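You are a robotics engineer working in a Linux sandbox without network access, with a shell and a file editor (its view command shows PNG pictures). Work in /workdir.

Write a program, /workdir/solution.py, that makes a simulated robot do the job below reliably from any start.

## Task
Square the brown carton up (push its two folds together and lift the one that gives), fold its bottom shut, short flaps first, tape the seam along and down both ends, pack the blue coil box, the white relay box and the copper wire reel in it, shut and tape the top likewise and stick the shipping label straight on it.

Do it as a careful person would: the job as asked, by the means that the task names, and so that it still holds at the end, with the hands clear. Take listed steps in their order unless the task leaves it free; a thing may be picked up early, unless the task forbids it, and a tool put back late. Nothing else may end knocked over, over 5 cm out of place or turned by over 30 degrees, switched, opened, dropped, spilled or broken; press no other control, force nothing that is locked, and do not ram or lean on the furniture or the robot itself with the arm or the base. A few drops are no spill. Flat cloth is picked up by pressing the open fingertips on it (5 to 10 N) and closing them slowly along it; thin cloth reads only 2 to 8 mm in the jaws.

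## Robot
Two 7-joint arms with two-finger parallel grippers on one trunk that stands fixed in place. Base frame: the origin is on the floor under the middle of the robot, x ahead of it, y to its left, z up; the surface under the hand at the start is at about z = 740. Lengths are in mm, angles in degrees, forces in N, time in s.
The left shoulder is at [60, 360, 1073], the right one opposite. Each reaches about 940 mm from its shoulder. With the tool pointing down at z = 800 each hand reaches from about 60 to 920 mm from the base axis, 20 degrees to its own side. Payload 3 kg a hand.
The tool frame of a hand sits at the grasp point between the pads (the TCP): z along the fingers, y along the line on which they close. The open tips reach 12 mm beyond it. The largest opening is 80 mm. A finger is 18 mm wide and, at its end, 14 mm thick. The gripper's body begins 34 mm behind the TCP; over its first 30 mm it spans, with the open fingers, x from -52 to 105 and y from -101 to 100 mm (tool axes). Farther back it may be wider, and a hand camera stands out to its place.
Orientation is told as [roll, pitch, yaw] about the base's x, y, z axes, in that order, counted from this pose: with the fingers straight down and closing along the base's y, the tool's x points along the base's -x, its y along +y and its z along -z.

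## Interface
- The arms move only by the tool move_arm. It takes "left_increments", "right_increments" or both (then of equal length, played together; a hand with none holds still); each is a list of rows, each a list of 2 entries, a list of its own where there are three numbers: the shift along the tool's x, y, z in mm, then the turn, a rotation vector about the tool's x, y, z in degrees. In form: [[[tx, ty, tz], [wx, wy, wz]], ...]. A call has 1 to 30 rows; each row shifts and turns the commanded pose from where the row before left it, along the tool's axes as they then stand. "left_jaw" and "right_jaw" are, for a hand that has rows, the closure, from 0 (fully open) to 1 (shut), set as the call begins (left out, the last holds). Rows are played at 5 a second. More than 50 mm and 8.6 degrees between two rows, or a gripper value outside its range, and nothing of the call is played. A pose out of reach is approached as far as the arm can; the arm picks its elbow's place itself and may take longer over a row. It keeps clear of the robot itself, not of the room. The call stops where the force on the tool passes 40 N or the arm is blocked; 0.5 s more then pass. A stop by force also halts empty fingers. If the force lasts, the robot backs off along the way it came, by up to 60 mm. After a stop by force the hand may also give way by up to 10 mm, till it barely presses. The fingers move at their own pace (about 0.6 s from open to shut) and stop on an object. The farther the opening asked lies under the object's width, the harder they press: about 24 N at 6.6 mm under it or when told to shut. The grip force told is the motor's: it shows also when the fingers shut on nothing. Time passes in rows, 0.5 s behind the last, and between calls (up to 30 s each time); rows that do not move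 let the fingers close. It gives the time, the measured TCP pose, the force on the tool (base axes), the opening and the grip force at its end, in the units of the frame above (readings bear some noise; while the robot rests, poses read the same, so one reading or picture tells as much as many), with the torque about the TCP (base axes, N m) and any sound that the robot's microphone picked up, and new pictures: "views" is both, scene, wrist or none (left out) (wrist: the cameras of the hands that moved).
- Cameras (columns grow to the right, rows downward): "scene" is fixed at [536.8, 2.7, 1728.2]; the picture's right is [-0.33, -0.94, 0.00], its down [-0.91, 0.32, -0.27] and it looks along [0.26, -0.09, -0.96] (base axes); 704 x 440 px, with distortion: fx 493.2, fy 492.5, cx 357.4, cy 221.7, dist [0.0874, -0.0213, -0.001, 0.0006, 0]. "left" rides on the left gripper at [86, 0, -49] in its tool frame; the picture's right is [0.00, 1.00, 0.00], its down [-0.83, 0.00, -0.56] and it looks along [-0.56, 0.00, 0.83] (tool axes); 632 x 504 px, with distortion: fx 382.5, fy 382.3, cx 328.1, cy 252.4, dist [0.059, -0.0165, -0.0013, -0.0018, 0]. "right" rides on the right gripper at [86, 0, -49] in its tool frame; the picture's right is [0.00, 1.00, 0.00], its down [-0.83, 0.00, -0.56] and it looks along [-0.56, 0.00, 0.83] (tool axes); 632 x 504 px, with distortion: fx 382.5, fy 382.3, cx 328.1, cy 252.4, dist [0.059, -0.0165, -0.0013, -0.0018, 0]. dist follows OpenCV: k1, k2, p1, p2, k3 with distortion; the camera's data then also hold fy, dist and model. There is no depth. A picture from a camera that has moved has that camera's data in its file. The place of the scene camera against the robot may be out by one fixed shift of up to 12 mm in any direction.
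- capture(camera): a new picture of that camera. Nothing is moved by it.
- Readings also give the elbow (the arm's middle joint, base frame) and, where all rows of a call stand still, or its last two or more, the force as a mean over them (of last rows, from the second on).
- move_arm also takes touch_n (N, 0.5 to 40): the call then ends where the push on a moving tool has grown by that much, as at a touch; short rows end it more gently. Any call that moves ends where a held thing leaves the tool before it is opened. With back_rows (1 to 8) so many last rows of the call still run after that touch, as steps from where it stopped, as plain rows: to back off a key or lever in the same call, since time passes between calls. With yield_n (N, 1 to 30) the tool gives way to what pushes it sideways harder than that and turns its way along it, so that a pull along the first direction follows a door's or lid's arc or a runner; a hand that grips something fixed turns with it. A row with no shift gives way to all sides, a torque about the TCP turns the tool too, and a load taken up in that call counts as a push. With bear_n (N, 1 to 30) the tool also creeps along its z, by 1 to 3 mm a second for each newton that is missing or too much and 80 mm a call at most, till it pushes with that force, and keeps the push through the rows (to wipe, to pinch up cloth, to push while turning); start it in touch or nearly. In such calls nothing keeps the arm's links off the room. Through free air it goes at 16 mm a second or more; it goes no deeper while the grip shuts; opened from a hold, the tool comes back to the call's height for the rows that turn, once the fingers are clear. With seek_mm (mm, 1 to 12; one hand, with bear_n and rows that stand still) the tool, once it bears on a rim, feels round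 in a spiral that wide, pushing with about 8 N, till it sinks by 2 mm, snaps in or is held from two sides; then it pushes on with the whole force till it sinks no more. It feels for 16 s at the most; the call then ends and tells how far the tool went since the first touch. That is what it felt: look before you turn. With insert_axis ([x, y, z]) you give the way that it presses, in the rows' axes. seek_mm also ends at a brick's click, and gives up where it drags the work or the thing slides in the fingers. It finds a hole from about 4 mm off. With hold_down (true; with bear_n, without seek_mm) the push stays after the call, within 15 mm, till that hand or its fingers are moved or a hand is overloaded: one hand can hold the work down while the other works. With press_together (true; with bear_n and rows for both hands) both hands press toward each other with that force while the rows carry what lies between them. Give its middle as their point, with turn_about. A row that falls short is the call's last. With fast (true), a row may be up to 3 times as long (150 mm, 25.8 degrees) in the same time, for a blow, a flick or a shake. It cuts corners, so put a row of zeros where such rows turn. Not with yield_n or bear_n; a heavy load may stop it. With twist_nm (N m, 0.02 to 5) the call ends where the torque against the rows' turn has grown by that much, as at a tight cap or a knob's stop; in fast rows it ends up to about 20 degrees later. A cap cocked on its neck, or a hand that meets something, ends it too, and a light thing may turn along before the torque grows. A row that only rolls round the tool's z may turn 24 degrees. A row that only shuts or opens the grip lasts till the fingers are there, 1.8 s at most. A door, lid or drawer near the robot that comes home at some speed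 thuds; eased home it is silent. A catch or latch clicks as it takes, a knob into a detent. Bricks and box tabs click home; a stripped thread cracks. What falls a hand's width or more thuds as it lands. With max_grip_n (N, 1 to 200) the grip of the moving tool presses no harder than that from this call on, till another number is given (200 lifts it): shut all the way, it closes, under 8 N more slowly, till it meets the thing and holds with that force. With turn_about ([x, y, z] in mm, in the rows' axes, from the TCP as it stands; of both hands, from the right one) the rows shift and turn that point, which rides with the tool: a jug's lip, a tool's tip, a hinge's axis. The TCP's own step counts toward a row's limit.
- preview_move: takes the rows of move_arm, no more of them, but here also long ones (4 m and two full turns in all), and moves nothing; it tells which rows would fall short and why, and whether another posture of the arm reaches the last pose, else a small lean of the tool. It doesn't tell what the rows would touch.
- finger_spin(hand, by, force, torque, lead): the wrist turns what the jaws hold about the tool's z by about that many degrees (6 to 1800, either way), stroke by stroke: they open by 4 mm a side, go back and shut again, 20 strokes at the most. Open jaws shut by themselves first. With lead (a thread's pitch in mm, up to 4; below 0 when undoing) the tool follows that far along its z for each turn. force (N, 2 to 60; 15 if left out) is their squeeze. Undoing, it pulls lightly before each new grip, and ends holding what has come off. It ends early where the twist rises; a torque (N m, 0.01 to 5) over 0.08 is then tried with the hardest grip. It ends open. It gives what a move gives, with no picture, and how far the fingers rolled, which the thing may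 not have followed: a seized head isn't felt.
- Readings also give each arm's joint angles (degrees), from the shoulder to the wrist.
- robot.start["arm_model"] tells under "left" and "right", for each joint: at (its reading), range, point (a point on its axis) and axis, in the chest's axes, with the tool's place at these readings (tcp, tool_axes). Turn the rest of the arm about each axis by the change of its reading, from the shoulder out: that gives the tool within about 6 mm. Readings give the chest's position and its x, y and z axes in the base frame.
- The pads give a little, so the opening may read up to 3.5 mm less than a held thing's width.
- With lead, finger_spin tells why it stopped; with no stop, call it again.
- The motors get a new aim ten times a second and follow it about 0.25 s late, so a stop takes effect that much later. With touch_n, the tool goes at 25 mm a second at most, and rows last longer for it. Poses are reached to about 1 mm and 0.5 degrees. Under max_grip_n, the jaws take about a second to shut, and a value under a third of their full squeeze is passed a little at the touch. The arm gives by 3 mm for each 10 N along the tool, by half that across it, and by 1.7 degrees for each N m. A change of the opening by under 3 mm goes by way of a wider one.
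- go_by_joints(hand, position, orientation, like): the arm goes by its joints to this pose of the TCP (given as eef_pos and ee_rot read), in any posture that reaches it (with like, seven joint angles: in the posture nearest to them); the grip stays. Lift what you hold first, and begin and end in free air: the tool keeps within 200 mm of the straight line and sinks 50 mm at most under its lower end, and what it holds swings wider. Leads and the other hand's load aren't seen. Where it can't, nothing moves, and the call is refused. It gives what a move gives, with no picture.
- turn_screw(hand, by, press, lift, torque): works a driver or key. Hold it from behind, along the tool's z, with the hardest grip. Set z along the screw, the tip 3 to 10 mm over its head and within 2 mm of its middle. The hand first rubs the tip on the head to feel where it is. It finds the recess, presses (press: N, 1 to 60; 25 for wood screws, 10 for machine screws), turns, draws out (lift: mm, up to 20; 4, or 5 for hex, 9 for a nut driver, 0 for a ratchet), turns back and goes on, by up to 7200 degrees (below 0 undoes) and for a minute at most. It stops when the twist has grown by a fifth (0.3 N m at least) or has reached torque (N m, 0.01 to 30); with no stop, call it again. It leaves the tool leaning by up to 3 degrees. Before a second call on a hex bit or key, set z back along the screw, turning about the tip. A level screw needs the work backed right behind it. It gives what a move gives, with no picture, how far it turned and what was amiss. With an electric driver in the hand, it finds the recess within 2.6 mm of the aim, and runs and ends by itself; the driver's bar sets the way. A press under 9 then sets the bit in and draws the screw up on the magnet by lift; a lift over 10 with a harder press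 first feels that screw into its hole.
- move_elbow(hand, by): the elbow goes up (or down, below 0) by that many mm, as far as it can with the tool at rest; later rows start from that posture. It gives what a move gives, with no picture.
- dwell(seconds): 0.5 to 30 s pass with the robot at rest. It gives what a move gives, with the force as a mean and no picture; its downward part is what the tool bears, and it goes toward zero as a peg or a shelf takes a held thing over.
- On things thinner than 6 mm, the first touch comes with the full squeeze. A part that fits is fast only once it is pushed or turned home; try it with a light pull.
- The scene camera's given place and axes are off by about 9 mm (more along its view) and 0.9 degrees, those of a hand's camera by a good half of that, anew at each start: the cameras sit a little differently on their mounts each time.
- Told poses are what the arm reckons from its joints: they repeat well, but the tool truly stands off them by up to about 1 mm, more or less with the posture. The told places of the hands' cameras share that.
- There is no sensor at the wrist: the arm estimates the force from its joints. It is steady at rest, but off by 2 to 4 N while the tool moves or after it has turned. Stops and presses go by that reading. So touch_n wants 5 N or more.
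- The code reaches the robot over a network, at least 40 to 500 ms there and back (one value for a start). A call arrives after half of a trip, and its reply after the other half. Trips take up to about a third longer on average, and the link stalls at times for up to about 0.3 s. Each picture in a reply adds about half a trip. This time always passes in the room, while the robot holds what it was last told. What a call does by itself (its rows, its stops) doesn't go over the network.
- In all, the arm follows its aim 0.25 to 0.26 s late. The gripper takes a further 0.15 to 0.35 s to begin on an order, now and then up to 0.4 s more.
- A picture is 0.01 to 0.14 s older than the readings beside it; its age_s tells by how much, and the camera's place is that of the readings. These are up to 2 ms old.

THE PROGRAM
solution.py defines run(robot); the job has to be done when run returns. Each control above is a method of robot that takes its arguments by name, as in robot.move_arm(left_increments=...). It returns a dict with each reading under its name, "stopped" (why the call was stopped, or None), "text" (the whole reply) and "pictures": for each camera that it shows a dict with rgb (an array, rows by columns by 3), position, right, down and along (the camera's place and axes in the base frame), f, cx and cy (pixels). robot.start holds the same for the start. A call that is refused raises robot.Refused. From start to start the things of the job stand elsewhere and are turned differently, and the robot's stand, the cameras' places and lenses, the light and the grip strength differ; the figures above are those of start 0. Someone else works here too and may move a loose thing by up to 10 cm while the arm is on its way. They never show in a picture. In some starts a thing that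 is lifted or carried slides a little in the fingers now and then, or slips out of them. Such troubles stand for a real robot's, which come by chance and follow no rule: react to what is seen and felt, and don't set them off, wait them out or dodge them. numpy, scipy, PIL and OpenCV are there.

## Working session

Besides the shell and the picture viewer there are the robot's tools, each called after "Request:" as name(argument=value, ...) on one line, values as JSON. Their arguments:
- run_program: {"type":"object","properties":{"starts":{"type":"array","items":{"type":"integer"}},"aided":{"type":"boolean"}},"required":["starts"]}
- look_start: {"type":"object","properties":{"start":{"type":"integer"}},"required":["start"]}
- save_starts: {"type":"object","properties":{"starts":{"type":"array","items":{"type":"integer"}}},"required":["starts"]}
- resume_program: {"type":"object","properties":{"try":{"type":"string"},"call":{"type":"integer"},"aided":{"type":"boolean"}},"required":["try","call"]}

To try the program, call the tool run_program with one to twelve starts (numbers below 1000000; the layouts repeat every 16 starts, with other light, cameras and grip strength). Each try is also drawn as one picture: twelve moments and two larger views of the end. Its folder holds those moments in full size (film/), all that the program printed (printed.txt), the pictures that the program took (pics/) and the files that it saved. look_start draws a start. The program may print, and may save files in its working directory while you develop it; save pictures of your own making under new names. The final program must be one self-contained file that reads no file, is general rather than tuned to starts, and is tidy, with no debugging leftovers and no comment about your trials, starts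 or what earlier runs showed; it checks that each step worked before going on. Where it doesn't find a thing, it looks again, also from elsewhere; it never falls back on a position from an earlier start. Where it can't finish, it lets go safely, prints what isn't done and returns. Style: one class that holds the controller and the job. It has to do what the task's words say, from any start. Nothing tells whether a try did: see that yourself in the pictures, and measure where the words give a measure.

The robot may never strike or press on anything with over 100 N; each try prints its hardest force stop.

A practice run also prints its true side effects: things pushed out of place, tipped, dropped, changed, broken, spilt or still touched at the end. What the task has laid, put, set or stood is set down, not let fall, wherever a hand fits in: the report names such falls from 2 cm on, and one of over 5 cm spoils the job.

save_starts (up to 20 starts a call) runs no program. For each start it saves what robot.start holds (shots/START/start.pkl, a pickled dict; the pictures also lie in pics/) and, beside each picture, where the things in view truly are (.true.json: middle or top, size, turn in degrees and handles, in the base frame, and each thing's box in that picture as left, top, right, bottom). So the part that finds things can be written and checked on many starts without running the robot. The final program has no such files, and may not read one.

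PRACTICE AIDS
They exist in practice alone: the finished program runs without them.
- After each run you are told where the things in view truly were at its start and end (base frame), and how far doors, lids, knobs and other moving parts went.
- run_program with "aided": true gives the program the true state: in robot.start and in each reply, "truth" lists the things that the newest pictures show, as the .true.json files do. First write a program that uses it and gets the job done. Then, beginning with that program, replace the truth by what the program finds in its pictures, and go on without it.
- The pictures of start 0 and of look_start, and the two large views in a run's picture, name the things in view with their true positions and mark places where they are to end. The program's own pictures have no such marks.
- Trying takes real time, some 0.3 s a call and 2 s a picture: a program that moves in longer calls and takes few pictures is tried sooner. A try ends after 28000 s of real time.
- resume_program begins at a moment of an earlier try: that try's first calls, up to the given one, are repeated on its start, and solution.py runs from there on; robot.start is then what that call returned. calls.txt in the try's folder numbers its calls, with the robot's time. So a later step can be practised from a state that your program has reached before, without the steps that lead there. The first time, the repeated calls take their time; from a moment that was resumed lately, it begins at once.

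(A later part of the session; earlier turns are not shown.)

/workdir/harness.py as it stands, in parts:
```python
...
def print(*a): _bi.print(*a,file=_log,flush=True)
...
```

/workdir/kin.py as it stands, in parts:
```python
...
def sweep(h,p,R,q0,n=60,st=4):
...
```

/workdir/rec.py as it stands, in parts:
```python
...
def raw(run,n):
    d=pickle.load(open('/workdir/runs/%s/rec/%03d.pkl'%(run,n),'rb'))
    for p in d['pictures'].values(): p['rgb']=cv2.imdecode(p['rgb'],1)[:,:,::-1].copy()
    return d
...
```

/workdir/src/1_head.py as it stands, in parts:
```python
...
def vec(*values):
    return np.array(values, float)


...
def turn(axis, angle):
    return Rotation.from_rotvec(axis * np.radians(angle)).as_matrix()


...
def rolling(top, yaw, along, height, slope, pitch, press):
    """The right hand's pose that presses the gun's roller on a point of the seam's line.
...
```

View /workdir/pics/a.png

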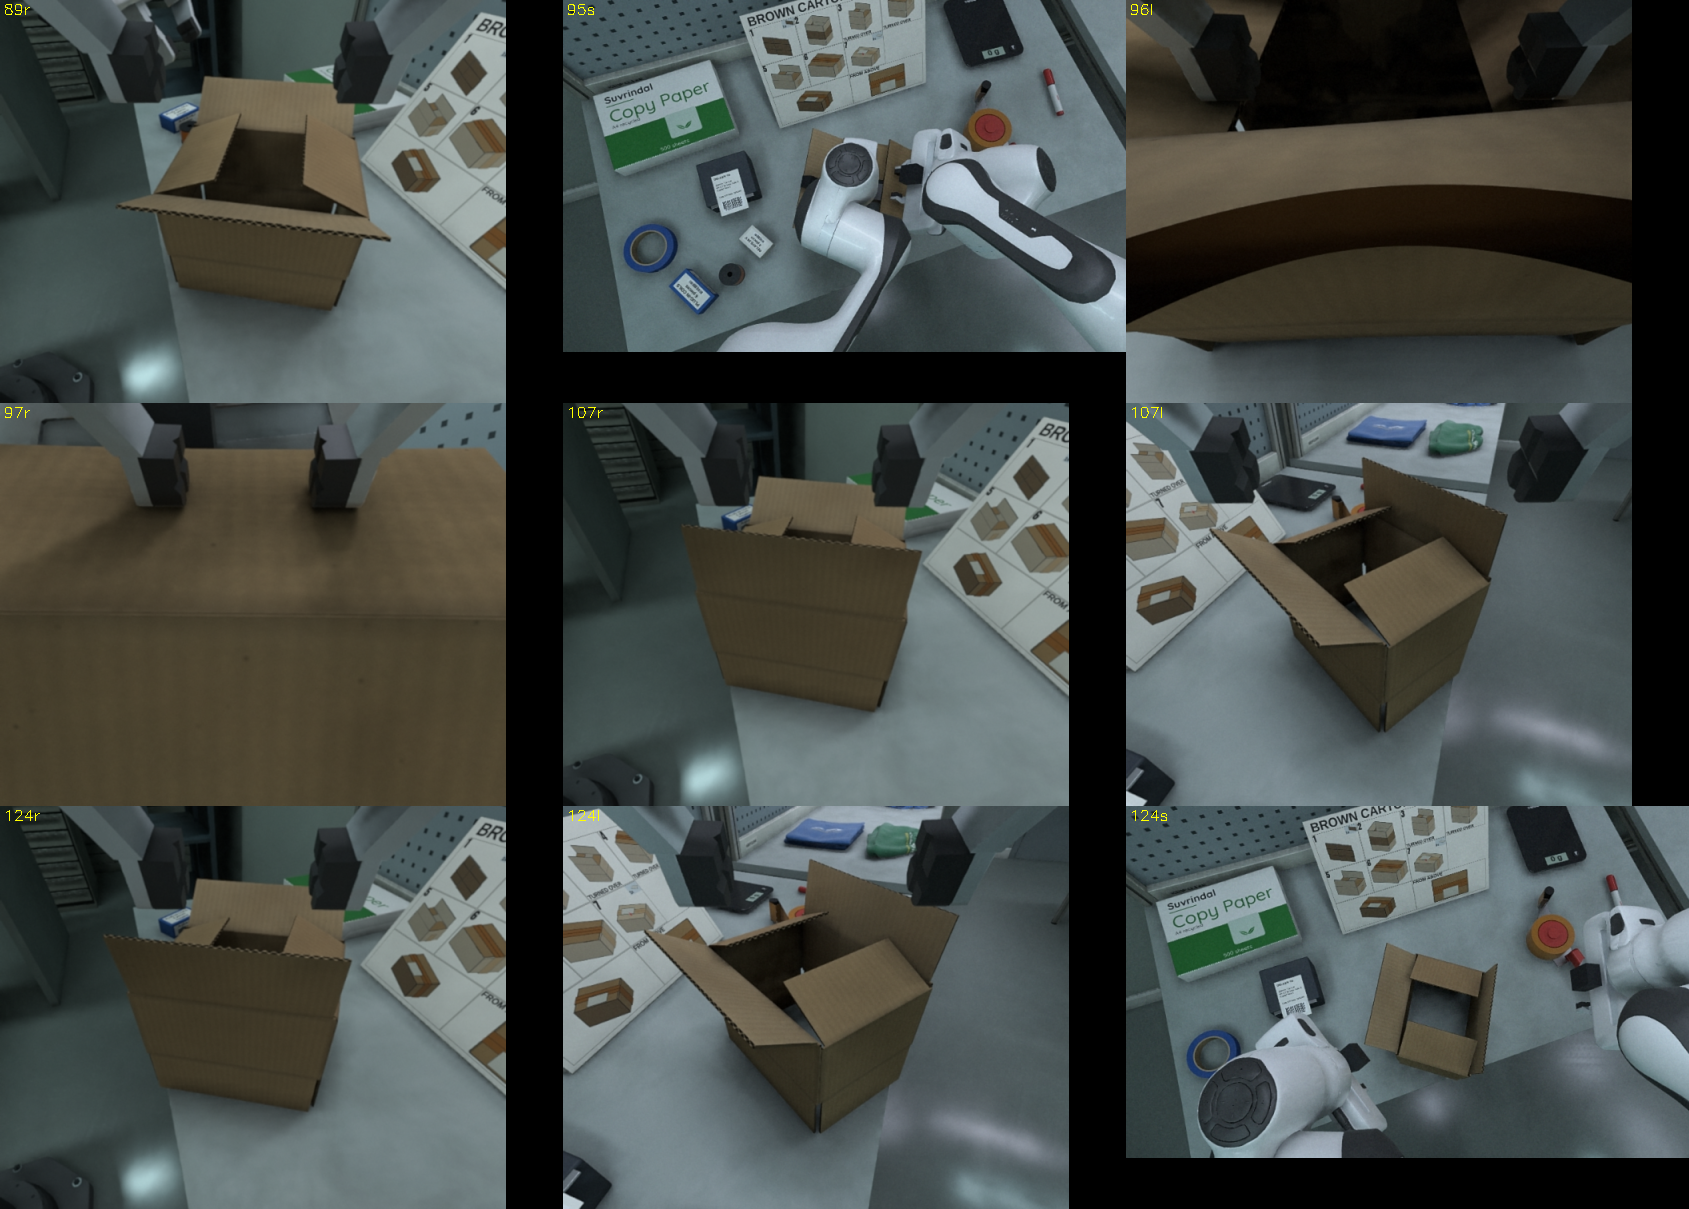

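```bash
cd /workdir && for d in runs/059_start* runs/058_start*; do awk -v d=${d#runs/} '/ seal>shut l/{a=b; b=$0} /carton (bottom|upr)/{c=$0} /fold_right_flap r/{k++; if(k%2==0){sub(/.*seal>shut /,"",b); x=$0; sub(/.*fold_right_flap /,"",x); sub(/.* (up|upright) [srl]* /,"",c); sub(/sc.*/,"",c); printf "%s %s | %s | %s", d,c,b,substr(x,1,50); w=1; next}} w&&/carton (bottom|upr)/{y=$0; sub(/.* (up|upright) [srl]* /,"",y); sub(/sc.*/,"",y); print " -> " y; w=0}' $d/log.txt; done | sed 's/  */ /g; s/w[0-9.]* //g' | cut -c1-200
```

```text
059_start0 [ 696 -133 -29 90 64 -54 67 -56] | l[714 -96 911] e2.4 F[1 2 7] | r[ 702 -169 957] e27.2 F[ 0 -10 5] STO -> [728 -87 -29 89 65 -54 73 5] 
059_start0 [ 646 -195 -28 87 71 -58 73 -61] | l[ 663 -158 911] e2.6 F[-1 1 6] | r[ 581 -356 941] e1.1 F[ 0 -6 2] 059_start0 [ 646 -195 -28 87 71 -58 73 -61] | l[ 663 -158 911] e2.6 F[-1 1 6] | r[ 651 
059_start0 [ 676 -131 -35 92 65 -53 68 -55] | l[698 -98 837] e2.4 F[ 2 -1 5] | r[ 677 -164 859] e2.8 F[ 1 -6 7] -> [ 678 -127 -35 93 87 -54 81 90] 
059_start0 [ 679 -127 -35 93 82 84 86 88] | l[604 -82 859] e10.9 F[-2 2 16] | r[ 680 -160 859] e2.6 F[ 1 -4 4] -> [ 679 -127 -35 93 82 98 90 80] 
059_start1 [ 702 -137 -30 89 66 -54 68 -55] | l[722 -99 913] e4.4 F[-2 2 8] | r[ 707 -170 934] e3.9 F[-1 -2 4] -> [ 703 -139 -30 88 90 -55 87 98] 
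059_start1 [ 674 -135 -35 93 64 -55 68 -55] | l[ 696 -101 838] e3.1 F[2 5 6] | r[ 677 -169 859] e2.8 F[ 0 -3 5] -> [ 676 -131 -35 92 96 -56 82 91] 
059_start11 [ 696 -129 -30 87 65 -54 69 -56] | l[715 -91 914] e5.5 F[-3 0 9] | r[ 700 -162 934] e3.5 F[-4 -4 5] -> [ 698 -131 -30 87 89 -55 88 98] 
059_start11 [ 698 -131 -30 88 83 84 84 89] | l[620 -92 933] e11.2 F[-5 5 19] | r[ 703 -163 934] e3.7 F[-1 0 3] -> [ 699 -129 -29 87 86 87 89 90] 
059_start11 [ 676 -126 -34 92 65 -53 67 -55] | l[698 -90 839] e4.7 F[4 2 7] | r[ 679 -161 859] e3.6 F[-2 -4 7] -> [ 676 -128 -34 92 87 -53 77 89] 
059_start12 [ 697 -134 -30 88 65 -51 70 -55] | l[717 -98 914] e4.9 F[-2 7 14] | r[ 701 -166 933] e3.0 F[-1 -3 5] -> [ 698 -138 -31 87 91 -54 88 99] 
059_start12 [ 680 -129 -33 92 67 -54 68 -54] | l[701 -92 838] e3.9 F[-1 8 11] | r[ 683 -162 859] e2.8 F[ 1 -3 3] -> [ 679 -130 -33 93 89 -53 81 90] 
059_start12 [ 680 -130 -33 92 74 84 78 94] | l[602 -86 859] e10.7 F[-7 7 19] | r[ 682 -163 859] e3.1 F[0 0 9] -> [ 680 -129 -33 93 82 96 91 85] 
059_start12 [ 680 -130 -33 93 73 64 78 95] | l[602 -86 859] e10.6 F[-8 8 22] | r[ 682 -162 859] e3.3 F[3 0 9] -> [ 680 -129 -33 93 82 95 91 84] 
059_start12 [ 680 -130 -33 93 73 90 78 95] | l[602 -86 859] e10.8 F[-7 9 23] LIM6=-27 | r[ 683 -161 860] e4.2 F[2 2 5] -> [ 680 -129 -33 93 82 96 91 85] 
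059_start14 [ 703 -137 -30 87 65 -55 69 -54] | l[ 723 -102 914] e5.1 F[0 2 5] | r[ 706 -171 934] e3.9 F[ 0 -7 4] -> [ 708 -142 -31 88 100 -56 89 98] 
059_start14 [ 679 -126 -34 92 65 -56 67 -55] | l[702 -90 839] e4.7 F[-2 2 4] | r[ 683 -160 860] e4.6 F[-2 -6 7] -> [ 681 -127 -34 92 96 -54 84 91] 
059_start14 [ 680 -127 -34 92 75 79 77 92] | l[606 -81 860] e11.6 F[-5 1 16] | r[ 682 -159 860] e4.3 F[-3 -5 9] -> [ 679 -126 -34 93 82 93 87 84] 
059_start14 [ 680 -127 -34 93 83 83 86 86] | l[605 -80 860] e11.6 F[-6 3 20] | r[ 684 -161 860] e4.8 F[-1 -6 9] -> [ 680 -127 -34 93 82 93 87 77] 
059_start15 [ 691 -129 -29 88 67 -54 69 -57] | l[709 -92 914] e5.1 F[-3 1 6] | r[ 697 -161 934] e3.7 F[-2 -4 7] -> [ 690 -130 -29 88 90 -55 86 95] 
059_start15 [ 677 -130 -33 92 65 -56 69 -55] | l[701 -94 840] e5.8 F[-6 2 3] | r[ 680 -162 860] e3.5 F[-2 -5 8] -> [ 676 -130 -33 92 93 -56 81 91] 
059_start3 [ 698 -133 -31 87 65 -56 67 -55] | l[719 -98 914] e5.1 F[ 2 -3 5] | r[ 701 -167 934] e3.4 F[-3 -2 7] -> [ 698 -135 -31 88 93 -56 88 99] 
059_start4 [ 702 -139 -31 87 65 -54 67 -54] | l[ 724 -102 914] e5.2 F[-2 1 8] | r[ 706 -172 933] e2.6 F[ 0 -3 8] -> [ 706 -142 -32 88 95 -54 88 100] 
059_start5 [ 698 -135 -30 89 66 -52 66 -56] | l[718 -99 913] e4.6 F[1 1 8] | r[ 702 -168 934] e3.5 F[ 0 -2 6] -> [ 692 -134 -29 89 98 -54 86 89] 
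059_start5 [ 694 -134 -29 89 97 48 87 46] | l[614 -96 933] e10.8 F[-4 4 21] | r[ 698 -167 934] e3.6 F[ 3 1 14] -> [ 699 -124 -28 89 83 93 91 82] 
059_start5 [ 678 -131 -32 90 66 -54 69 -55] | l[699 -95 836] e1.8 F[4 0 5] | r[ 681 -164 859] e3.2 F[ 0 -1 8] -> [ 679 -127 -32 90 96 -54 82 90] 
059_start7 [ 698 -133 -31 87 66 -53 66 -55] | l[718 -97 915] e5.8 F[0 0 7] | r[ 701 -165 934] e3.5 F[-4 -3 5] -> [ 702 -135 -32 88 102 -54 88 96] 
059_start7 [ 671 -129 -34 93 63 -53 67 -54] | l[694 -93 840] e5.0 F[ 1 10 5] | r[ 672 -163 859] e3.2 F[-2 -2 7] -> [ 674 -127 -34 92 102 -50 81 91] 
059_start8 [ 696 -131 -30 87 67 -55 65 -54] | l[717 -96 915] e5.8 F[-1 0 7] | r[ 700 -165 934] e3.6 F[-3 0 6] -> [ 698 -133 -31 87 90 -56 87 98] 
058_start13 [ 682 -129 -31 89 64 -52 68 -55] | l[702 -91 913] e4.4 F[0 2 7] | r[ 685 -161 934] e3.6 F[ 2 -5 8] -> [ 684 -131 -31 88 99 -54 88 98] 
058_start2 [ 697 -134 -30 89 65 -54 69 -55] | l[716 -97 913] e4.2 F[1 1 6] | r[ 702 -166 933] e3.3 F[-2 -5 7] -> [ 699 -136 -30 87 106 -56 88 98] 
058_start6 [ 687 -128 -31 88 68 -53 69 -56] | l[707 -93 914] e4.9 F[-1 1 11] | r[ 690 -161 933] e3.0 F[ 2 -3 4] -> [ 688 -131 -31 88 95 -55 88 98] 
058_start6 [ 679 -130 -33 92 66 -56 69 -56] | l[702 -93 840] e5.3 F[-7 0 6] | r[ 683 -163 860] e3.7 F[ 2 -3 6] -> [ 679 -130 -33 93 92 -56 83 91] 
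058_start9 [ 685 -128 -30 87 64 -52 68 -55] | l[704 -92 914] e5.0 F[-6 -2 10] | r[ 688 -161 934] e4.0 F[ 0 -2 7] -> [ 685 -131 -31 88 92 -55 88 97] 
058_start9 [ 680 -128 -33 92 66 -53 69 -56] | l[701 -92 839] e4.8 F[-6 0 9] | r[ 684 -160 859] e3.6 F[ 1 -2 7] -> [ 679 -128 -34 93 91 -53 81 91] 
```

```bash
cd /workdir && ./show.py 059_start0 -a 292-322 | cut -c1-150; ./show.py 059_start11 -a 76-96 | cut -c1-150
```

```text
--- 059_start0
292 860.9 seal>take_gun r[825 -230 1046] e1.7 F[2 5 -5] w21.9 T-0.01 el1280 PIC
292 !inhand tape gun [-32.4 17.2 2.5] [61.5 -0.3 0.4]
292 !fit [3.2 0.7 0.6 0.7 0.2] 0.69
292 !fit [-8.4 0.5 1.6 1.3 0.3] 0.50
292 !fit [-17.8 0.4 2 1.5 0.3] 0.37
294 864.8 seal>roll_tape r[808 -218 981] e1.8 F[2 5 -6] w21.9 T0.02 el1269
295 867.0 >roll r[791 -207 980] e2.1 F[3 3 -5] w21.9 T-0.56 el1279 rip
296 869.3 >roll r[788 -205 996] e2.2 F[6 2 -5] w22.2 T-0.80 el1288 rip
297 871.5 >roll r[788 -206 1015] e2.6 F[7 2 -6] w22.2 T-0.60 el1296 rip
299 879.7 roll_tape>roll r[640 -100 1028] e0.7 F[4 4 0] w21.9 T-0.03 el1364 snap, rip
300 883.8 seal>roll_tape l[692 -74 900] e1.0 F[0 2 -2] w39.9 rip
301 885.6 seal>roll_tape l[692 -73 859] e7.8 F[-3 2 11] w40.8
302 891.7 roll_tape>roll r[506 -6 1002] e1.1 F[3 2 4] w21.9 T-0.54 el1381 rip, rip, rip
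303 895.0 seal>roll_tape r[435 44 913] e2.2 F[4 0 -6] w21.9 LIM5=160 T0.27 el1333
304 897.1 >roll r[444 38 915] e2.3 F[-2 2 -6] w21.9 LIM5=159 T0.72 el1334 rip
305 899.3 >roll r[445 38 896] e2.4 F[-3 3 -5] w22.2 LIM5=157 T0.84 el1319 rip
306 901.4 >roll r[444 37 880] e2.3 F[-2 4 -4] w22.2 LIM5=156 T0.83 el1305 rip
307 905.1 roll_tape>roll r[484 9 942] e1.3 F[1 3 -5] w22.2 T0.57 el1346
308 907.3 roll_tape>roll r[498 0 954] e1.7 F[-1 3 -5] w22.8 T0.67 el1352 snap
309 910.6 seal>roll_tape r[430 -15 1063] e1.5 F[2 3 -4] w22.8 LIM5=160 T0.16 el1394
310 913.5 seal>roll_tape l[608 81 1101] e0.9 F[1 -1 -4] w39.9
312 922.8 seal>put_gun_back r[735 -513 999] e1.4 F[1 1 -6] w21.9 T0.11 el1309
313 923.9 set_down>rise r[735 -513 999] e1.4 F[2 1 -6] w21.9 T0.13 el1309
314 926.5 put_gun_back>set_down r[737 -514 793] e2.8 F[2 0 -5] w21.9 T-0.02 el1229
315 928.4 put_gun_back>set_down r[738 -514 770] e3.9 F[-2 1 -3] w21.9 T0.04 el1215
316 930.5 grip>grip r[737 -513 769] e3.0 F[-2 1 -1] w60.0 T0.07 el1214
317 932.0 put_gun_back>set_down r[736 -514 883] e2.2 F[0 0 -1] w60.0 PIC
318 934.9 taped>view_l[608 81 1102] e0.8 F[0 0 -2] w39.9 r[607 -320 1101] e1.0 F[0 -3 0] w60.0 PIC
 upright srl [679 -127 -35 93 82 84 86 88] sc0.92 sh0.96 err [0.4 -1.7 0.5 0.2] btf=90 ftf=90 ltf=90 lw=87 rbf=89 rtf=90
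318 !tape 0.69
FAILED shut and tape the top the tape doesn't cover the seam and both ends
322 938.7 let_go>rise l[608 82 1122] e0.8 F[0 0 -3] w39.9
--- 059_start11
 76 234.4 seal>shut l[688 29 958] e1.9 F[-6 0 1] w43.9
 77 240.0 seal>shut l[620 -92 933] e11.2 F[-5 5 19] w43.9
 78 242.8 seal>shut r[608 -320 1102] e0.6 F[-2 0 -1] w40.2 PIC
 bottom up sr [699 -129 -29 87 86 88 86 92] sc0.91 sh0.97 err [1.4 2.9 0.5 0.1] bbf=90 btf=0 fbf=90 ftf=1 lbf=90 ltf=0 lw=87 rbf=90
 79 245.8 seal>take_gun r[560 -499 1050] e0.9 F[-1 1 0] w40.2
 81 249.5 take_gun>pick r[765 -473 885] e1.8 F[-1 0 0] w60.1 PIC
 spot tape gun R [766 -473.3 11.9] sc0.82 sh0.71 err [2.3 -0.1 -0.1]
 82 251.4 take_gun>pick r[767 -473 815] e1.8 F[0 1 0] w60.1
 83 253.8 take_gun>pick r[767 -473 771] e2.2 F[-1 -1 1] w60.1
83 !atgrip
 spot tape gun R None err None [763.8 -473.1 12]
 85 256.4 grip>grip r[767 -472 771] e2.4 F[-1 0 2] w22.1
 86 258.3 take_gun>rise r[766 -473 972] e1.8 F[-2 0 -4] w21.9 T0.02 el1284
 87 265.0 seal>take_gun r[855 -215 1120] e2.4 F[-1 0 -4] w21.9 T-0.37 el1270 PIC
87 !inhand tape gun [-32.7 16.9 2] [61 0.1 1]
87 !fit [2.8 -1.2 2.5 0.9 -0.3] 0.73
87 !fit [-7.5 0.1 -1.6 3.2 0.4] 0.22
87 !fit [-15.2 0 -1.9 2.8 0.5] 0.18
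 89 268.0 seal>roll_tape r[835 -206 1055] e2.6 F[-1 -1 -2] w21.9 T-0.19 el1270
 90 270.0 >roll r[819 -199 1055] e2.5 F[4 -3 -4] w22.1 T-0.95 el1284 rip
 91 272.0 >roll r[815 -197 1070] e2.6 F[3 -3 -3] w22.3 T-1.19 el1293 rip
 92 274.0 >roll r[815 -197 1089] e2.6 F[3 -2 -4] w22.3 T-1.00 el1299 rip
 94 281.6 roll_tape>roll r[656 -108 1102] e1.6 F[0 -1 -1] w21.9 T-0.24 el1375 snap
FAILED shut and tape the bottom the tape doesn't run off the roll
```

```bash
cd /workdir && ./show.py 059_start5 -a 112-128 | cut -c1-150; ./show.py 059_start14 -a 211-275 | grep -v "atgrip\|None err" | cut -c1-150; grep -n "def gun_seat" -A28 src/3_vision.py
```

```text
--- 059_start5
113 304.1 take_gun>pick r[730 -674 885] e1.0 F[-1 1 -1] w60.1 PIC
 spot tape gun R [730.7 -673.7 11.5] sc0.83 sh0.74 err [0.9 -1.6 -0.5]
114 306.0 take_gun>pick r[732 -675 815] e2.0 F[0 -1 0] w60.1
115 308.3 take_gun>pick r[731 -676 770] e2.4 F[-1 2 0] w60.1
115 !atgrip
 spot tape gun R None err None [729.8 -672.1 12]
117 311.0 grip>grip r[731 -675 770] e2.2 F[0 2 1] w21.8
118 312.9 take_gun>rise r[731 -674 970] e0.7 F[-1 2 -5] w21.8 T-0.04 el1256
119 319.5 seal>take_gun r[852 -218 1118] e0.8 F[-1 3 -7] w21.8 T0.47 el1273 PIC
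119 !inhand tape gun [-36.1 16.8 1.6] [57.5 -0.1 1.3]
119 !fit [2.7 -0.3 1.6 -0 -0.1] 0.91
119 !fit [-9 -0.3 1.7 0 -0.1] 0.91
119 !fit [-17.9 -0.1 2.1 0.4 -0.2] 0.48
FAILED shut and tape the bottom the gun doesn't sit well in the jaws
123 321.2 let_go>rise l[614 -96 1000] e1.2 F[1 3 0] w44.1
125 329.8 let_go>put_gun_back r[731 -674 1000] e0.9 F[-1 2 -6] w21.8 T-0.22 el1265
126 330.6 set_down>rise r[731 -675 999] e1.0 F[-2 2 -6] w21.8 T-0.24 el1265
127 332.9 put_gun_back>set_down r[730 -675 795] e1.2 F[-2 1 -6] w21.8 T0.05 el1187
128 334.5 put_gun_back>set_down r[730 -675 770] e2.3 F[0 0 2] w21.8 T-0.19 el1172
--- 059_start14
212 590.9 take_gun>pick r[765 -548 883] e1.2 F[0 -1 -1] w60.0 PIC
 spot tape gun R [768 -551.2 -6.8] sc0.84 sh0.77 err [1.4 0.8 0.2]
213 593.0 take_gun>pick r[767 -551 813] e1.0 F[1 0 0] w60.0
214 595.4 take_gun>pick r[767 -552 769] e1.3 F[0 0 1] w60.0
216 598.1 grip>grip r[767 -551 769] e1.3 F[0 -1 2] w22.0
217 599.9 take_gun>rise r[767 -551 969] e1.3 F[1 -1 -5] w22.0 T0.05 el1264
218 606.2 seal>take_gun r[827 -227 1041] e2.9 F[4 -2 1] w22.0 T0.77 el1275 PIC
218 !inhand tape gun [-36.8 17.5 7.8] [53.7 0.5 -16.2]
218 !fit [0 0 0 3 0] 0.00
218 !fit [-9.9 -0 -0.1 3.1 -0] 0.01
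218 !fit [-18 0 0 3 0] 0.00
FAILED shut and tape the top the gun doesn't sit well in the jaws
222 608.4 let_go>rise l[606 -81 999] e1.1 F[-1 0 -4] w43.3
224 617.6 let_go>put_gun_back r[767 -551 999] e1.0 F[1 0 -4] w22.0 T0.14 el1273
225 618.4 set_down>rise r[767 -551 999] e1.0 F[0 0 -4] w22.0 T0.12 el1273
226 620.8 put_gun_back>set_down r[766 -552 795] e2.9 F[-1 -1 -2] w22.0 T0.02 el1196
227 622.4 put_gun_back>set_down r[766 -552 770] e3.1 F[-2 1 1] w22.0 T0.01 el1183
228 624.4 grip>grip r[766 -552 769] e2.6 F[-1 1 0] w60.0 T0.03 el1181
229 625.6 put_gun_back>set_down r[767 -552 883] e1.9 F[0 1 0] w60.0 PIC
230 627.7 let_go>rise r[768 -551 999] e1.0 F[0 1 1] w60.0
231 630.6 taped>view_l[607 82 1101] e1.2 F[-1 0 -3] w43.3 r[607 -320 1100] e1.2 F[0 -3 -2] w60.0 PIC
 upright srl [680 -127 -34 92 84 85 78 92] sc0.79 sh0.75 err [0.1 0.3 0.5 -0.5] bbf=90 btf=46 ftf=46 lbf=89 ltf=88 lw=87 rbf=89 rtf=88
231 !tape 0.00
 upright srl [680 -127 -34 92 75 79 77 92] sc0.80 sh0.77 err [0.1 0.4 0.5 -0.5] bbf=90 btf=46 ftf=46 lbf=89 ltf=88 lw=87 rbf=89 rtf=88
232 633.9 shut>fold_right_flap r[676 -165 892] e3.3 F[-1 -4 0] w39.9
233 635.7 shut>fold_right_flap r[682 -159 860] e4.3 F[-3 -5 9] w40.3
234 638.1 seal>shut l[616 -64 893] e1.0 F[-1 -1 -1] w43.7
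235 640.6 seal>shut l[605 -80 860] e11.6 F[-6 3 20] w43.7
236 643.0 seal>shut r[606 -322 1101] e1.1 F[-2 -2 -1] w39.9 PIC
 upright sr [679 -126 -34 93 82 93 87 84] sc0.92 sh0.98 err [-0.5 0.4 0.5 -0.3] bbf=90 btf=90 ftf=90 ltf=90 lw=87 rbf=89 rtf=90
237 646.0 seal>take_gun r[561 -500 1050] e1.0 F[0 0 -1] w39.9
239 649.5 take_gun>pick r[767 -552 882] e1.9 F[0 1 0] w60.0 PIC
 spot tape gun R [766.8 -553.2 -7.3] sc0.84 sh0.76 err [1.2 -0.3 -0.3]
240 651.5 take_gun>pick r[766 -554 812] e2.3 F[-1 1 1] w60.0
241 653.9 take_gun>pick r[766 -553 767] e2.2 F[0 0 -1] w60.0
243 656.7 grip>grip r[765 -553 768] e1.7 F[0 0 0] w22.0
244 659.3 take_gun>rise r[767 -554 968] e1.7 F[-2 -1 -5] w22.0 T0.23 el1265
245 666.3 seal>take_gun r[829 -230 1044] e3.0 F[4 -1 -1] w22.0 T0.49 el1268 PIC
245 !inhand tape gun [-38.5 18 1.9] [54.1 1.1 -8.1]
245 !fit [0.9 -0.2 -1.7 6 -0] 0.88
245 !fit [-6.4 -0.4 0.6 7 0.1] 0.38
245 !fit [-11.3 -0.4 0.2 6.4 0.1] 0.34
247 669.8 seal>roll_tape r[812 -216 979] e2.4 F[3 -2 0] w22.0 T0.48 el1273
248 671.8 >roll r[795 -205 980] e3.9 F[7 -3 -1] w22.0 T-0.11 el1284
249 673.4 >roll r[793 -203 979] e4.7 F[7 -4 0] w22.0 T-0.27 el1285 rip
250 675.4 >roll r[789 -201 995] e4.7 F[7 -4 -1] w22.4 T-0.29 el1294 rip
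251 677.4 >roll r[789 -201 1014] e4.2 F[7 -4 -1] w22.8 T-0.13 el1303 rip
253 685.0 roll_tape>roll r[644 -100 1031] e4.5 F[6 -2 6] w23.2 T-0.00 el1368 rip, rip, rip, rip
254 688.8 seal>roll_tape l[692 -70 900] e1.9 F[-2 0 -4] w39.5
255 690.4 seal>roll_tape l[692 -71 860] e8.5 F[-8 5 11] w39.5
256 696.2 roll_tape>roll r[509 -6 1004] e4.7 F[6 -5 5] w22.8 LIM5=159 T-0.24 el1384 rip, rip, rip
257 699.8 seal>roll_tape r[474 18 997] e95.7 F[5 -5 -1] w22.0 LIM5=164 T0.53 el1314
FAILED shut and tape the top right hand out of reach, approached as far as the arm can
261 701.8 let_go>rise l[691 -72 1000] e0.6 F[-1 0 -4] w39.5
262 702.8 let_go>put_gun_back r[474 19 1016] e642.8 F[4 -4 -1] w22.0 LIM5=163 T0.54 el1310
Taking the right hand away: right hand out of reach, approached as far as the arm can
263 703.6 taped>view_l[687 -63 1005] e191.1 F[-2 0 -4] w39.5 r[474 17 1016] e373.5 F[3 -3 -1] w22.0 LIM5=163 T0.48 el1329 PIC
263 !inhand tape gun [-40.1 16.1 2.5] [53 -0.8 -8]
FAILED shut and tape the top right hand out of reach, approached as far as the arm can
267 705.2 let_go>rise l[687 -63 1026] e1.1 F[-1 2 -4] w39.5
269 713.8 let_go>put_gun_back r[764 -553 997] e3.7 F[0 0 -4] w22.0 T0.29 el1265 snap
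270 714.6 set_down>rise r[764 -553 998] e3.5 F[1 0 -4] w22.0 T0.27 el1265
271 717.0 put_gun_back>set_down r[764 -554 793] e3.2 F[-1 -1 -5] w22.0 T0.06 el1182
272 718.8 put_gun_back>set_down r[765 -554 769] e2.1 F[-1 0 2] w22.0 T0.05 el1168
273 720.8 grip>grip r[765 -553 768] e2.3 F[1 -1 1] w60.0 T0.06 el1168
274 722.0 put_gun_back>set_down r[764 -554 882] e3.7 F[2 0 -1] w60.0 PIC
275 723.3 let_go>rise r[764 -554 999] e3.1 F[0 0 -1] w60.0
302:    def gun_seat(self):
303-        """How the gun has shifted and drooped in the right jaws, from that hand's newest picture."""
304-        position, rotation = self.pose("right")
305-
306-        def model(state):
307-            spin = turn(Y, state[3]) @ turn(Z, state[4])
308-            return [position + (part @ spin.T + state[:3]) @ rotation.T for part in HELD_GUN]
309-
310-        fits = [self.refine(model, "card", vec(along, 0, 0, 3, 0), vec(10, 1, 10, 6, 3),
311-                            [self.pictures["right"]], (9, 5, 2)) for along in (0, -9, -18)]
312-        (along, _, deeper, droop, _), share, _ = max(fits, key=lambda fit: fit[1])
313-        if share < 0.45 or abs(along) > 9 or abs(deeper) > 8 or abs(droop) > 13:
314-            raise RuntimeError("the gun doesn't sit well in the jaws")
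315-        return deeper * Z, turn(Y, droop)
316-
317-    def tape_cover(self, start, along, length, normal):
318-        """The share of a line on the carton that the newest pictures show under tape."""
319-        across = np.arange(-60, 61, 4)
320-        grid = (start + np.arange(0, length, 4)[:, None, None] * along
321-                + across[:, None] * axes(self.carton[2])[1])
322-        taped, shown = np.zeros((2, len(grid)), bool)
323-        for picture in self.pictures.values():
324-            colours, seen = self.sample(picture, grid)
325-            bare, middle = seen & (abs(across) > 42), abs(across) < 5
326-            if bare.any() and unit(picture.eye - grid.mean(axis=(0, 1))) @ normal > 0.2:
327-                tape = seen & (colours[..., 0] > np.median(colours[bare, 0]) + 0.15)
328-                taped |= tape[:, middle].all(axis=1)
329-                shown |= seen[:, middle].all(axis=1)
330-        return taped.sum() / max(shown.sum(), 0.6 * len(grid))
```

```bash
cd /workdir && cat kin.py | head -70; cat arms.py | head -30
```

```text
import numpy as np, pickle
from scipy.spatial.transform import Rotation as Rot
def rodr(a,t):
    K=np.array([[0,-a[2],a[1]],[a[2],0,-a[0]],[-a[1],a[0],0]])
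    return np.eye(3)+np.sin(t)*K+(1-np.cos(t))*K@K
def logR(R):
    v=np.array([R[2,1]-R[1,2],R[0,2]-R[2,0],R[1,0]-R[0,1]])/2; s=np.linalg.norm(v); c=(np.trace(R)-1)/2
    if s<1e-6: return v if c>0 else Rot.from_matrix(R).as_rotvec()
    return v/s*np.arctan2(s,c)
class Arm:
    def __init__(s,m,chest=(0,0,1073.)):
        s.at=np.array(m['at']); s.rng=np.array(m['range']); s.pt=np.array(m['point'])+chest
        s.ax=np.array(m['axis']); s.ax/=np.linalg.norm(s.ax,axis=1)[:,None]
        s.tcp=np.array(m['tcp'])+chest; s.R=Rot.from_matrix(np.array(m['tool_axes']).T).as_matrix()
    def fk(s,q):
        R=np.eye(3); t=np.zeros(3); P=[];A=[]
        for i in range(7):
            P.append(R@s.pt[i]+t); A.append(R@s.ax[i])
            r=rodr(s.ax[i],np.radians(q[i]-s.at[i]))
            t=t+R@(s.pt[i]-r@s.pt[i]); R=R@r
        return R@s.tcp+t,R@s.R,np.array(P),np.array(A)
    def ik(s,p,R,q,rest=None,it=60,gain=0.1):
        q=np.array(q,float)
        for k in range(it):
            pc,Rc,P,A=s.fk(q)
            e=np.r_[(p-pc)/300,logR(R@Rc.T)]
            Jm=np.vstack([np.cross(A,pc-P).T/300,A.T])
            Ji=Jm.T@np.linalg.inv(Jm@Jm.T+1e-3*np.eye(6))
            dq=Ji@e
            if rest is not None and k<it-8:
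                mid=s.rng.mean(1); half=(s.rng[:,1]-s.rng[:,0])/2; u=(q-mid)/half
                g=np.radians(rest-q)*np.array([.2,.2,1,.2,.3,.2,.05])-2*u**9
                dq+=(np.eye(7)-Ji@Jm)@g*gain*3
            elif np.linalg.norm(e)<1e-3: break
            m=np.abs(dq).max()
            if m>.3: dq*=.3/m
            q=np.clip(q+np.degrees(dq),s.rng[:,0],s.rng[:,1])
        pc,Rc,P,A=s.fk(q)
        return q,np.linalg.norm(p-pc),np.degrees(np.linalg.norm(logR(R@Rc.T)))
_m=pickle.load(open('/workdir/shots/0/start.pkl','rb'))['arm_model']
ARM={h:Arm(_m[h]) for h in _m}
REST=np.array([10,20,0,100,0,60,0.])
def solve(h,p,R,q=None,show=True):
    a=ARM[h]; best=None
    seeds=[q] if q is not None else [REST+np.array([0,0,0,0,q5,0,q7]) for q7 in(-150,-60,0,80) for q5 in (-60,0,60)]
    for s0 in seeds:
        q1,e,d=a.ik(np.array(p,float),R,s0,REST)
        c=e+d*3+0.002*np.abs(q1-REST)[:6].sum()
        if best is None or c<best[0]: best=(c,q1,e,d)
    _,q1,e,d=best
    P=a.fk(q1)[2]
    if show: print(h[0],np.round(p),'q',np.round(q1),'err %.1f %.1f'%(e,d),'elbow',P[3].round(),'wrist',P[5].round())
    return q1,e,d
def sweep(h,p,R,q0,n=60,st=4):
    a=ARM[h]; big=Arm.__new__(Arm); big.__dict__=dict(a.__dict__); big.rng=a.rng*0+[-400,400]
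    q,e,d=big.ik(np.array(p,float),R,q0,None,200); out=[]
    for sg in(1,-1):
        qq=q.copy(); prev=None; L=[]
        for i in range(n):
            pc,Rc,P,A=big.fk(qq); L.append((qq.copy(),P[3].copy()))
            nv=np.linalg.svd(np.vstack([np.cross(A,pc-P).T/300,A.T]))[2][-1]
            if prev is None: nv*=sg*np.sign(nv[2])
            elif nv@prev<0: nv=-nv
            prev=nv; qq=big.ik(np.array(p,float),R,qq+nv*st,None,20)[0]
        out=L[::-1]+out[1:] if sg==-1 else L
    return [(q,el,np.min(np.minimum(q-a.rng[:,0],a.rng[:,1]-q))) for q,el in out]
from rec import *
import kin
def chain(h,q):
    p,R,P,A=kin.ARM[h].fk(q); z=R[:,2]
    pts=[P[1],P[3],P[5],p-210*z,p-100*z]
    return np.vstack([np.linspace(a,b,12) for a,b in zip(pts,pts[1:])]),P
def gap(ql,qr):
    a,_=chain('left',ql); b,_=chain('right',qr); D=np.linalg.norm(a[:,None]-b[None],axis=2); i,k=np.unravel_index(D.argmin(),D.shape); return D.min().round(),round(i/12,1),round(k/12,1)
if __name__=='__main__':
    r=raw('054_start2',152)['readings']; ql,qr=[np.array(r[h+'_joint angles']) for h in HANDS]
    print('fail',gap(ql,qr),chain('left',ql)[1][[3,5,6]],chain('right',qr)[1][[3,5,6]])
    print('035',gap([6.4, 38.0, 37.1, 99.8, -34.4, 43.1, 29.7],[-24.6, 69.2, 69.1, 70.2, -55.5, 81.6, -112.1]))
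    for run in('054_start2','054_start6','054_start13','054_start9'):
        for n in recs(run):
            r=raw(run,n)['readings']
            if n>40 and np.linalg.norm(vec(*r['left_eef_pos'])-(607,81,1101))<6: print(run,n,vec(*r['left_joint angles']).round(),vec(*r['left_elbow']).round(),vec(*r['right_joint angles']).round(),vec(*r['right_elbow']).round())
```

```bash
cd /workdir && ./py - <<'EOF'
from rec import *
import kin
r=raw('059_start14',259)['readings']; q=vec(*r['right_joint angles']); print(q, r['right_elbow'])
for n in (245,): print(raw('059_start14',n)['readings']['right_joint angles'])
for top_z,yaw,droop in ((844.75,-34,0),(844.75,-34,6),(844.75,-28,0),(918.3,-30,0)):
  for name,pt in (('top-108',(-108,0,0,46,10)),('corner',(-135,10,-90,28,0)),('near-11',(-115,-11,-90,15,9)),('near-47',(-115,-47,-90,15,9))):
    p,R=rolling(vec(680,-127,top_z),yaw,*pt); R=R@turn(Y,droop).T
    S=kin.sweep('right',p,R,q,30,.07)
    print(top_z,yaw,droop,name, ' | '.join('el%d,%d,%d j5=%d j6=%d m%d'%(*el,qq[4],qq[5],m) for qq,el,m in S[14:50:7]))
EOF
```

```text
[-48.9  38.5  83.6 144.9 164.1  47.4 -82.7] [255.9, -460.0, 1314.9]
[-26.9, 40.8, 34.7, 92.6, 98.5, 50.1, 40.3]
844.75 -34 0 top-108 el268,-505,1277 j5=147 j6=40 m16 | el269,-506,1276 j5=147 j6=40 m16 | el269,-507,1275 j5=147 j6=40 m16 | el270,-508,1273 j5=147 j6=40 m16 | el270,-509,1272 j5=147 j6=39 m16 | el271,-510,1270 j5=147 j6=39 m16
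844.75 -34 0 corner el268,-437,1312 j5=156 j6=55 m7 | el269,-438,1311 j5=155 j6=55 m8 | el270,-439,1310 j5=155 j6=55 m8 | el270,-441,1308 j5=155 j6=54 m8 | el271,-442,1307 j5=155 j6=54 m8 | el272,-443,1306 j5=155 j6=54 m8
844.75 -34 0 near-11 el291,-401,1299 j5=152 j6=63 m11 | el292,-402,1298 j5=152 j6=63 m11 | el292,-403,1297 j5=152 j6=63 m11 | el293,-404,1296 j5=152 j6=62 m11 | el294,-406,1295 j5=152 j6=62 m11 | el294,-407,1294 j5=152 j6=62 m11
844.75 -34 0 near-47 el316,-394,1272 j5=149 j6=66 m14 | el316,-395,1271 j5=149 j6=66 m14 | el317,-397,1270 j5=149 j6=66 m14 | el317,-398,1269 j5=149 j6=66 m14 | el318,-399,1268 j5=149 j6=65 m14 | el318,-401,1267 j5=148 j6=65 m15
844.75 -34 6 top-108 el259,-491,1296 j5=157 j6=39 m6 | el259,-492,1294 j5=157 j6=39 m6 | el260,-493,1293 j5=157 j6=39 m6 | el261,-494,1292 j5=157 j6=39 m6 | el261,-495,1291 j5=157 j6=38 m6 | el262,-496,1289 j5=157 j6=38 m6
844.75 -34 6 corner el258,-425,1323 j5=166 j6=56 m-2 | el259,-426,1322 j5=166 j6=55 m-2 | el260,-427,1321 j5=166 j6=55 m-2 | el261,-429,1320 j5=166 j6=55 m-2 | el262,-430,1319 j5=166 j6=55 m-2 | el263,-431,1318 j5=165 j6=55 m-1
844.75 -34 6 near-11 el286,-390,1306 j5=161 j6=65 m2 | el287,-392,1305 j5=161 j6=65 m2 | el288,-393,1304 j5=161 j6=65 m2 | el288,-394,1303 j5=161 j6=65 m2 | el289,-396,1302 j5=161 j6=65 m2 | el290,-397,1301 j5=161 j6=65 m2
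844.75 -34 6 near-47 el312,-384,1278 j5=158 j6=69 m5 | el313,-386,1277 j5=158 j6=69 m5 | el313,-387,1276 j5=158 j6=68 m5 | el314,-388,1275 j5=158 j6=68 m5 | el315,-390,1274 j5=158 j6=68 m5 | el315,-391,1273 j5=157 j6=68 m6
844.75 -28 0 top-108 el260,-533,1264 j5=135 j6=34 m28 | el260,-534,1263 j5=135 j6=34 m28 | el261,-535,1261 j5=135 j6=34 m28 | el261,-536,1260 j5=135 j6=34 m28 | el261,-537,1258 j5=135 j6=33 m28 | el262,-538,1257 j5=135 j6=33 m28
844.75 -28 0 corner el256,-469,1309 j5=144 j6=51 m19 | el257,-470,1308 j5=144 j6=50 m19 | el258,-471,1307 j5=144 j6=50 m19 | el259,-473,1305 j5=144 j6=50 m19 | el259,-474,1304 j5=144 j6=50 m19 | el260,-475,1303 j5=144 j6=50 m19
844.75 -28 0 near-11 el283,-431,1300 j5=141 j6=59 m22 | el283,-432,1299 j5=141 j6=59 m22 | el284,-433,1298 j5=141 j6=59 m22 | el284,-435,1297 j5=141 j6=59 m22 | el285,-436,1296 j5=141 j6=59 m22 | el286,-437,1295 j5=141 j6=59 m22
844.75 -28 0 near-47 el307,-421,1276 j5=138 j6=63 m25 | el308,-422,1275 j5=138 j6=63 m25 | el308,-424,1274 j5=138 j6=62 m25 | el309,-425,1273 j5=138 j6=62 m25 | el309,-426,1272 j5=138 j6=62 m25 | el310,-428,1271 j5=138 j6=62 m25
918.3 -30 0 top-108 el235,-538,1282 j5=145 j6=27 m18 | el234,-537,1283 j5=145 j6=27 m18 | el234,-537,1285 j5=145 j6=27 m18 | el233,-536,1286 j5=145 j6=28 m18 | el232,-535,1287 j5=145 j6=28 m18 | el232,-534,1288 j5=145 j6=28 m18
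918.3 -30 0 corner el218,-485,1329 j5=154 j6=42 m9 | el217,-484,1330 j5=154 j6=42 m9 | el216,-482,1331 j5=154 j6=42 m9 | el215,-481,1333 j5=154 j6=42 m9 | el214,-480,1334 j5=154 j6=42 m9 | el213,-479,1335 j5=154 j6=42 m9
918.3 -30 0 near-11 el235,-446,1334 j5=150 j6=52 m13 | el234,-445,1335 j5=150 j6=52 m13 | el233,-444,1336 j5=150 j6=52 m13 | el232,-442,1337 j5=150 j6=52 m13 | el231,-441,1338 j5=150 j6=52 m13 | el230,-439,1339 j5=150 j6=52 m13
918.3 -30 0 near-47 el258,-430,1323 j5=148 j6=57 m15 | el258,-431,1322 j5=148 j6=57 m15 | el259,-433,1320 j5=148 j6=56 m15 | el260,-434,1319 j5=147 j6=56 m16 | el261,-435,1318 j5=147 j6=56 m16 | el261,-437,1317 j5=147 j6=56 m16
```

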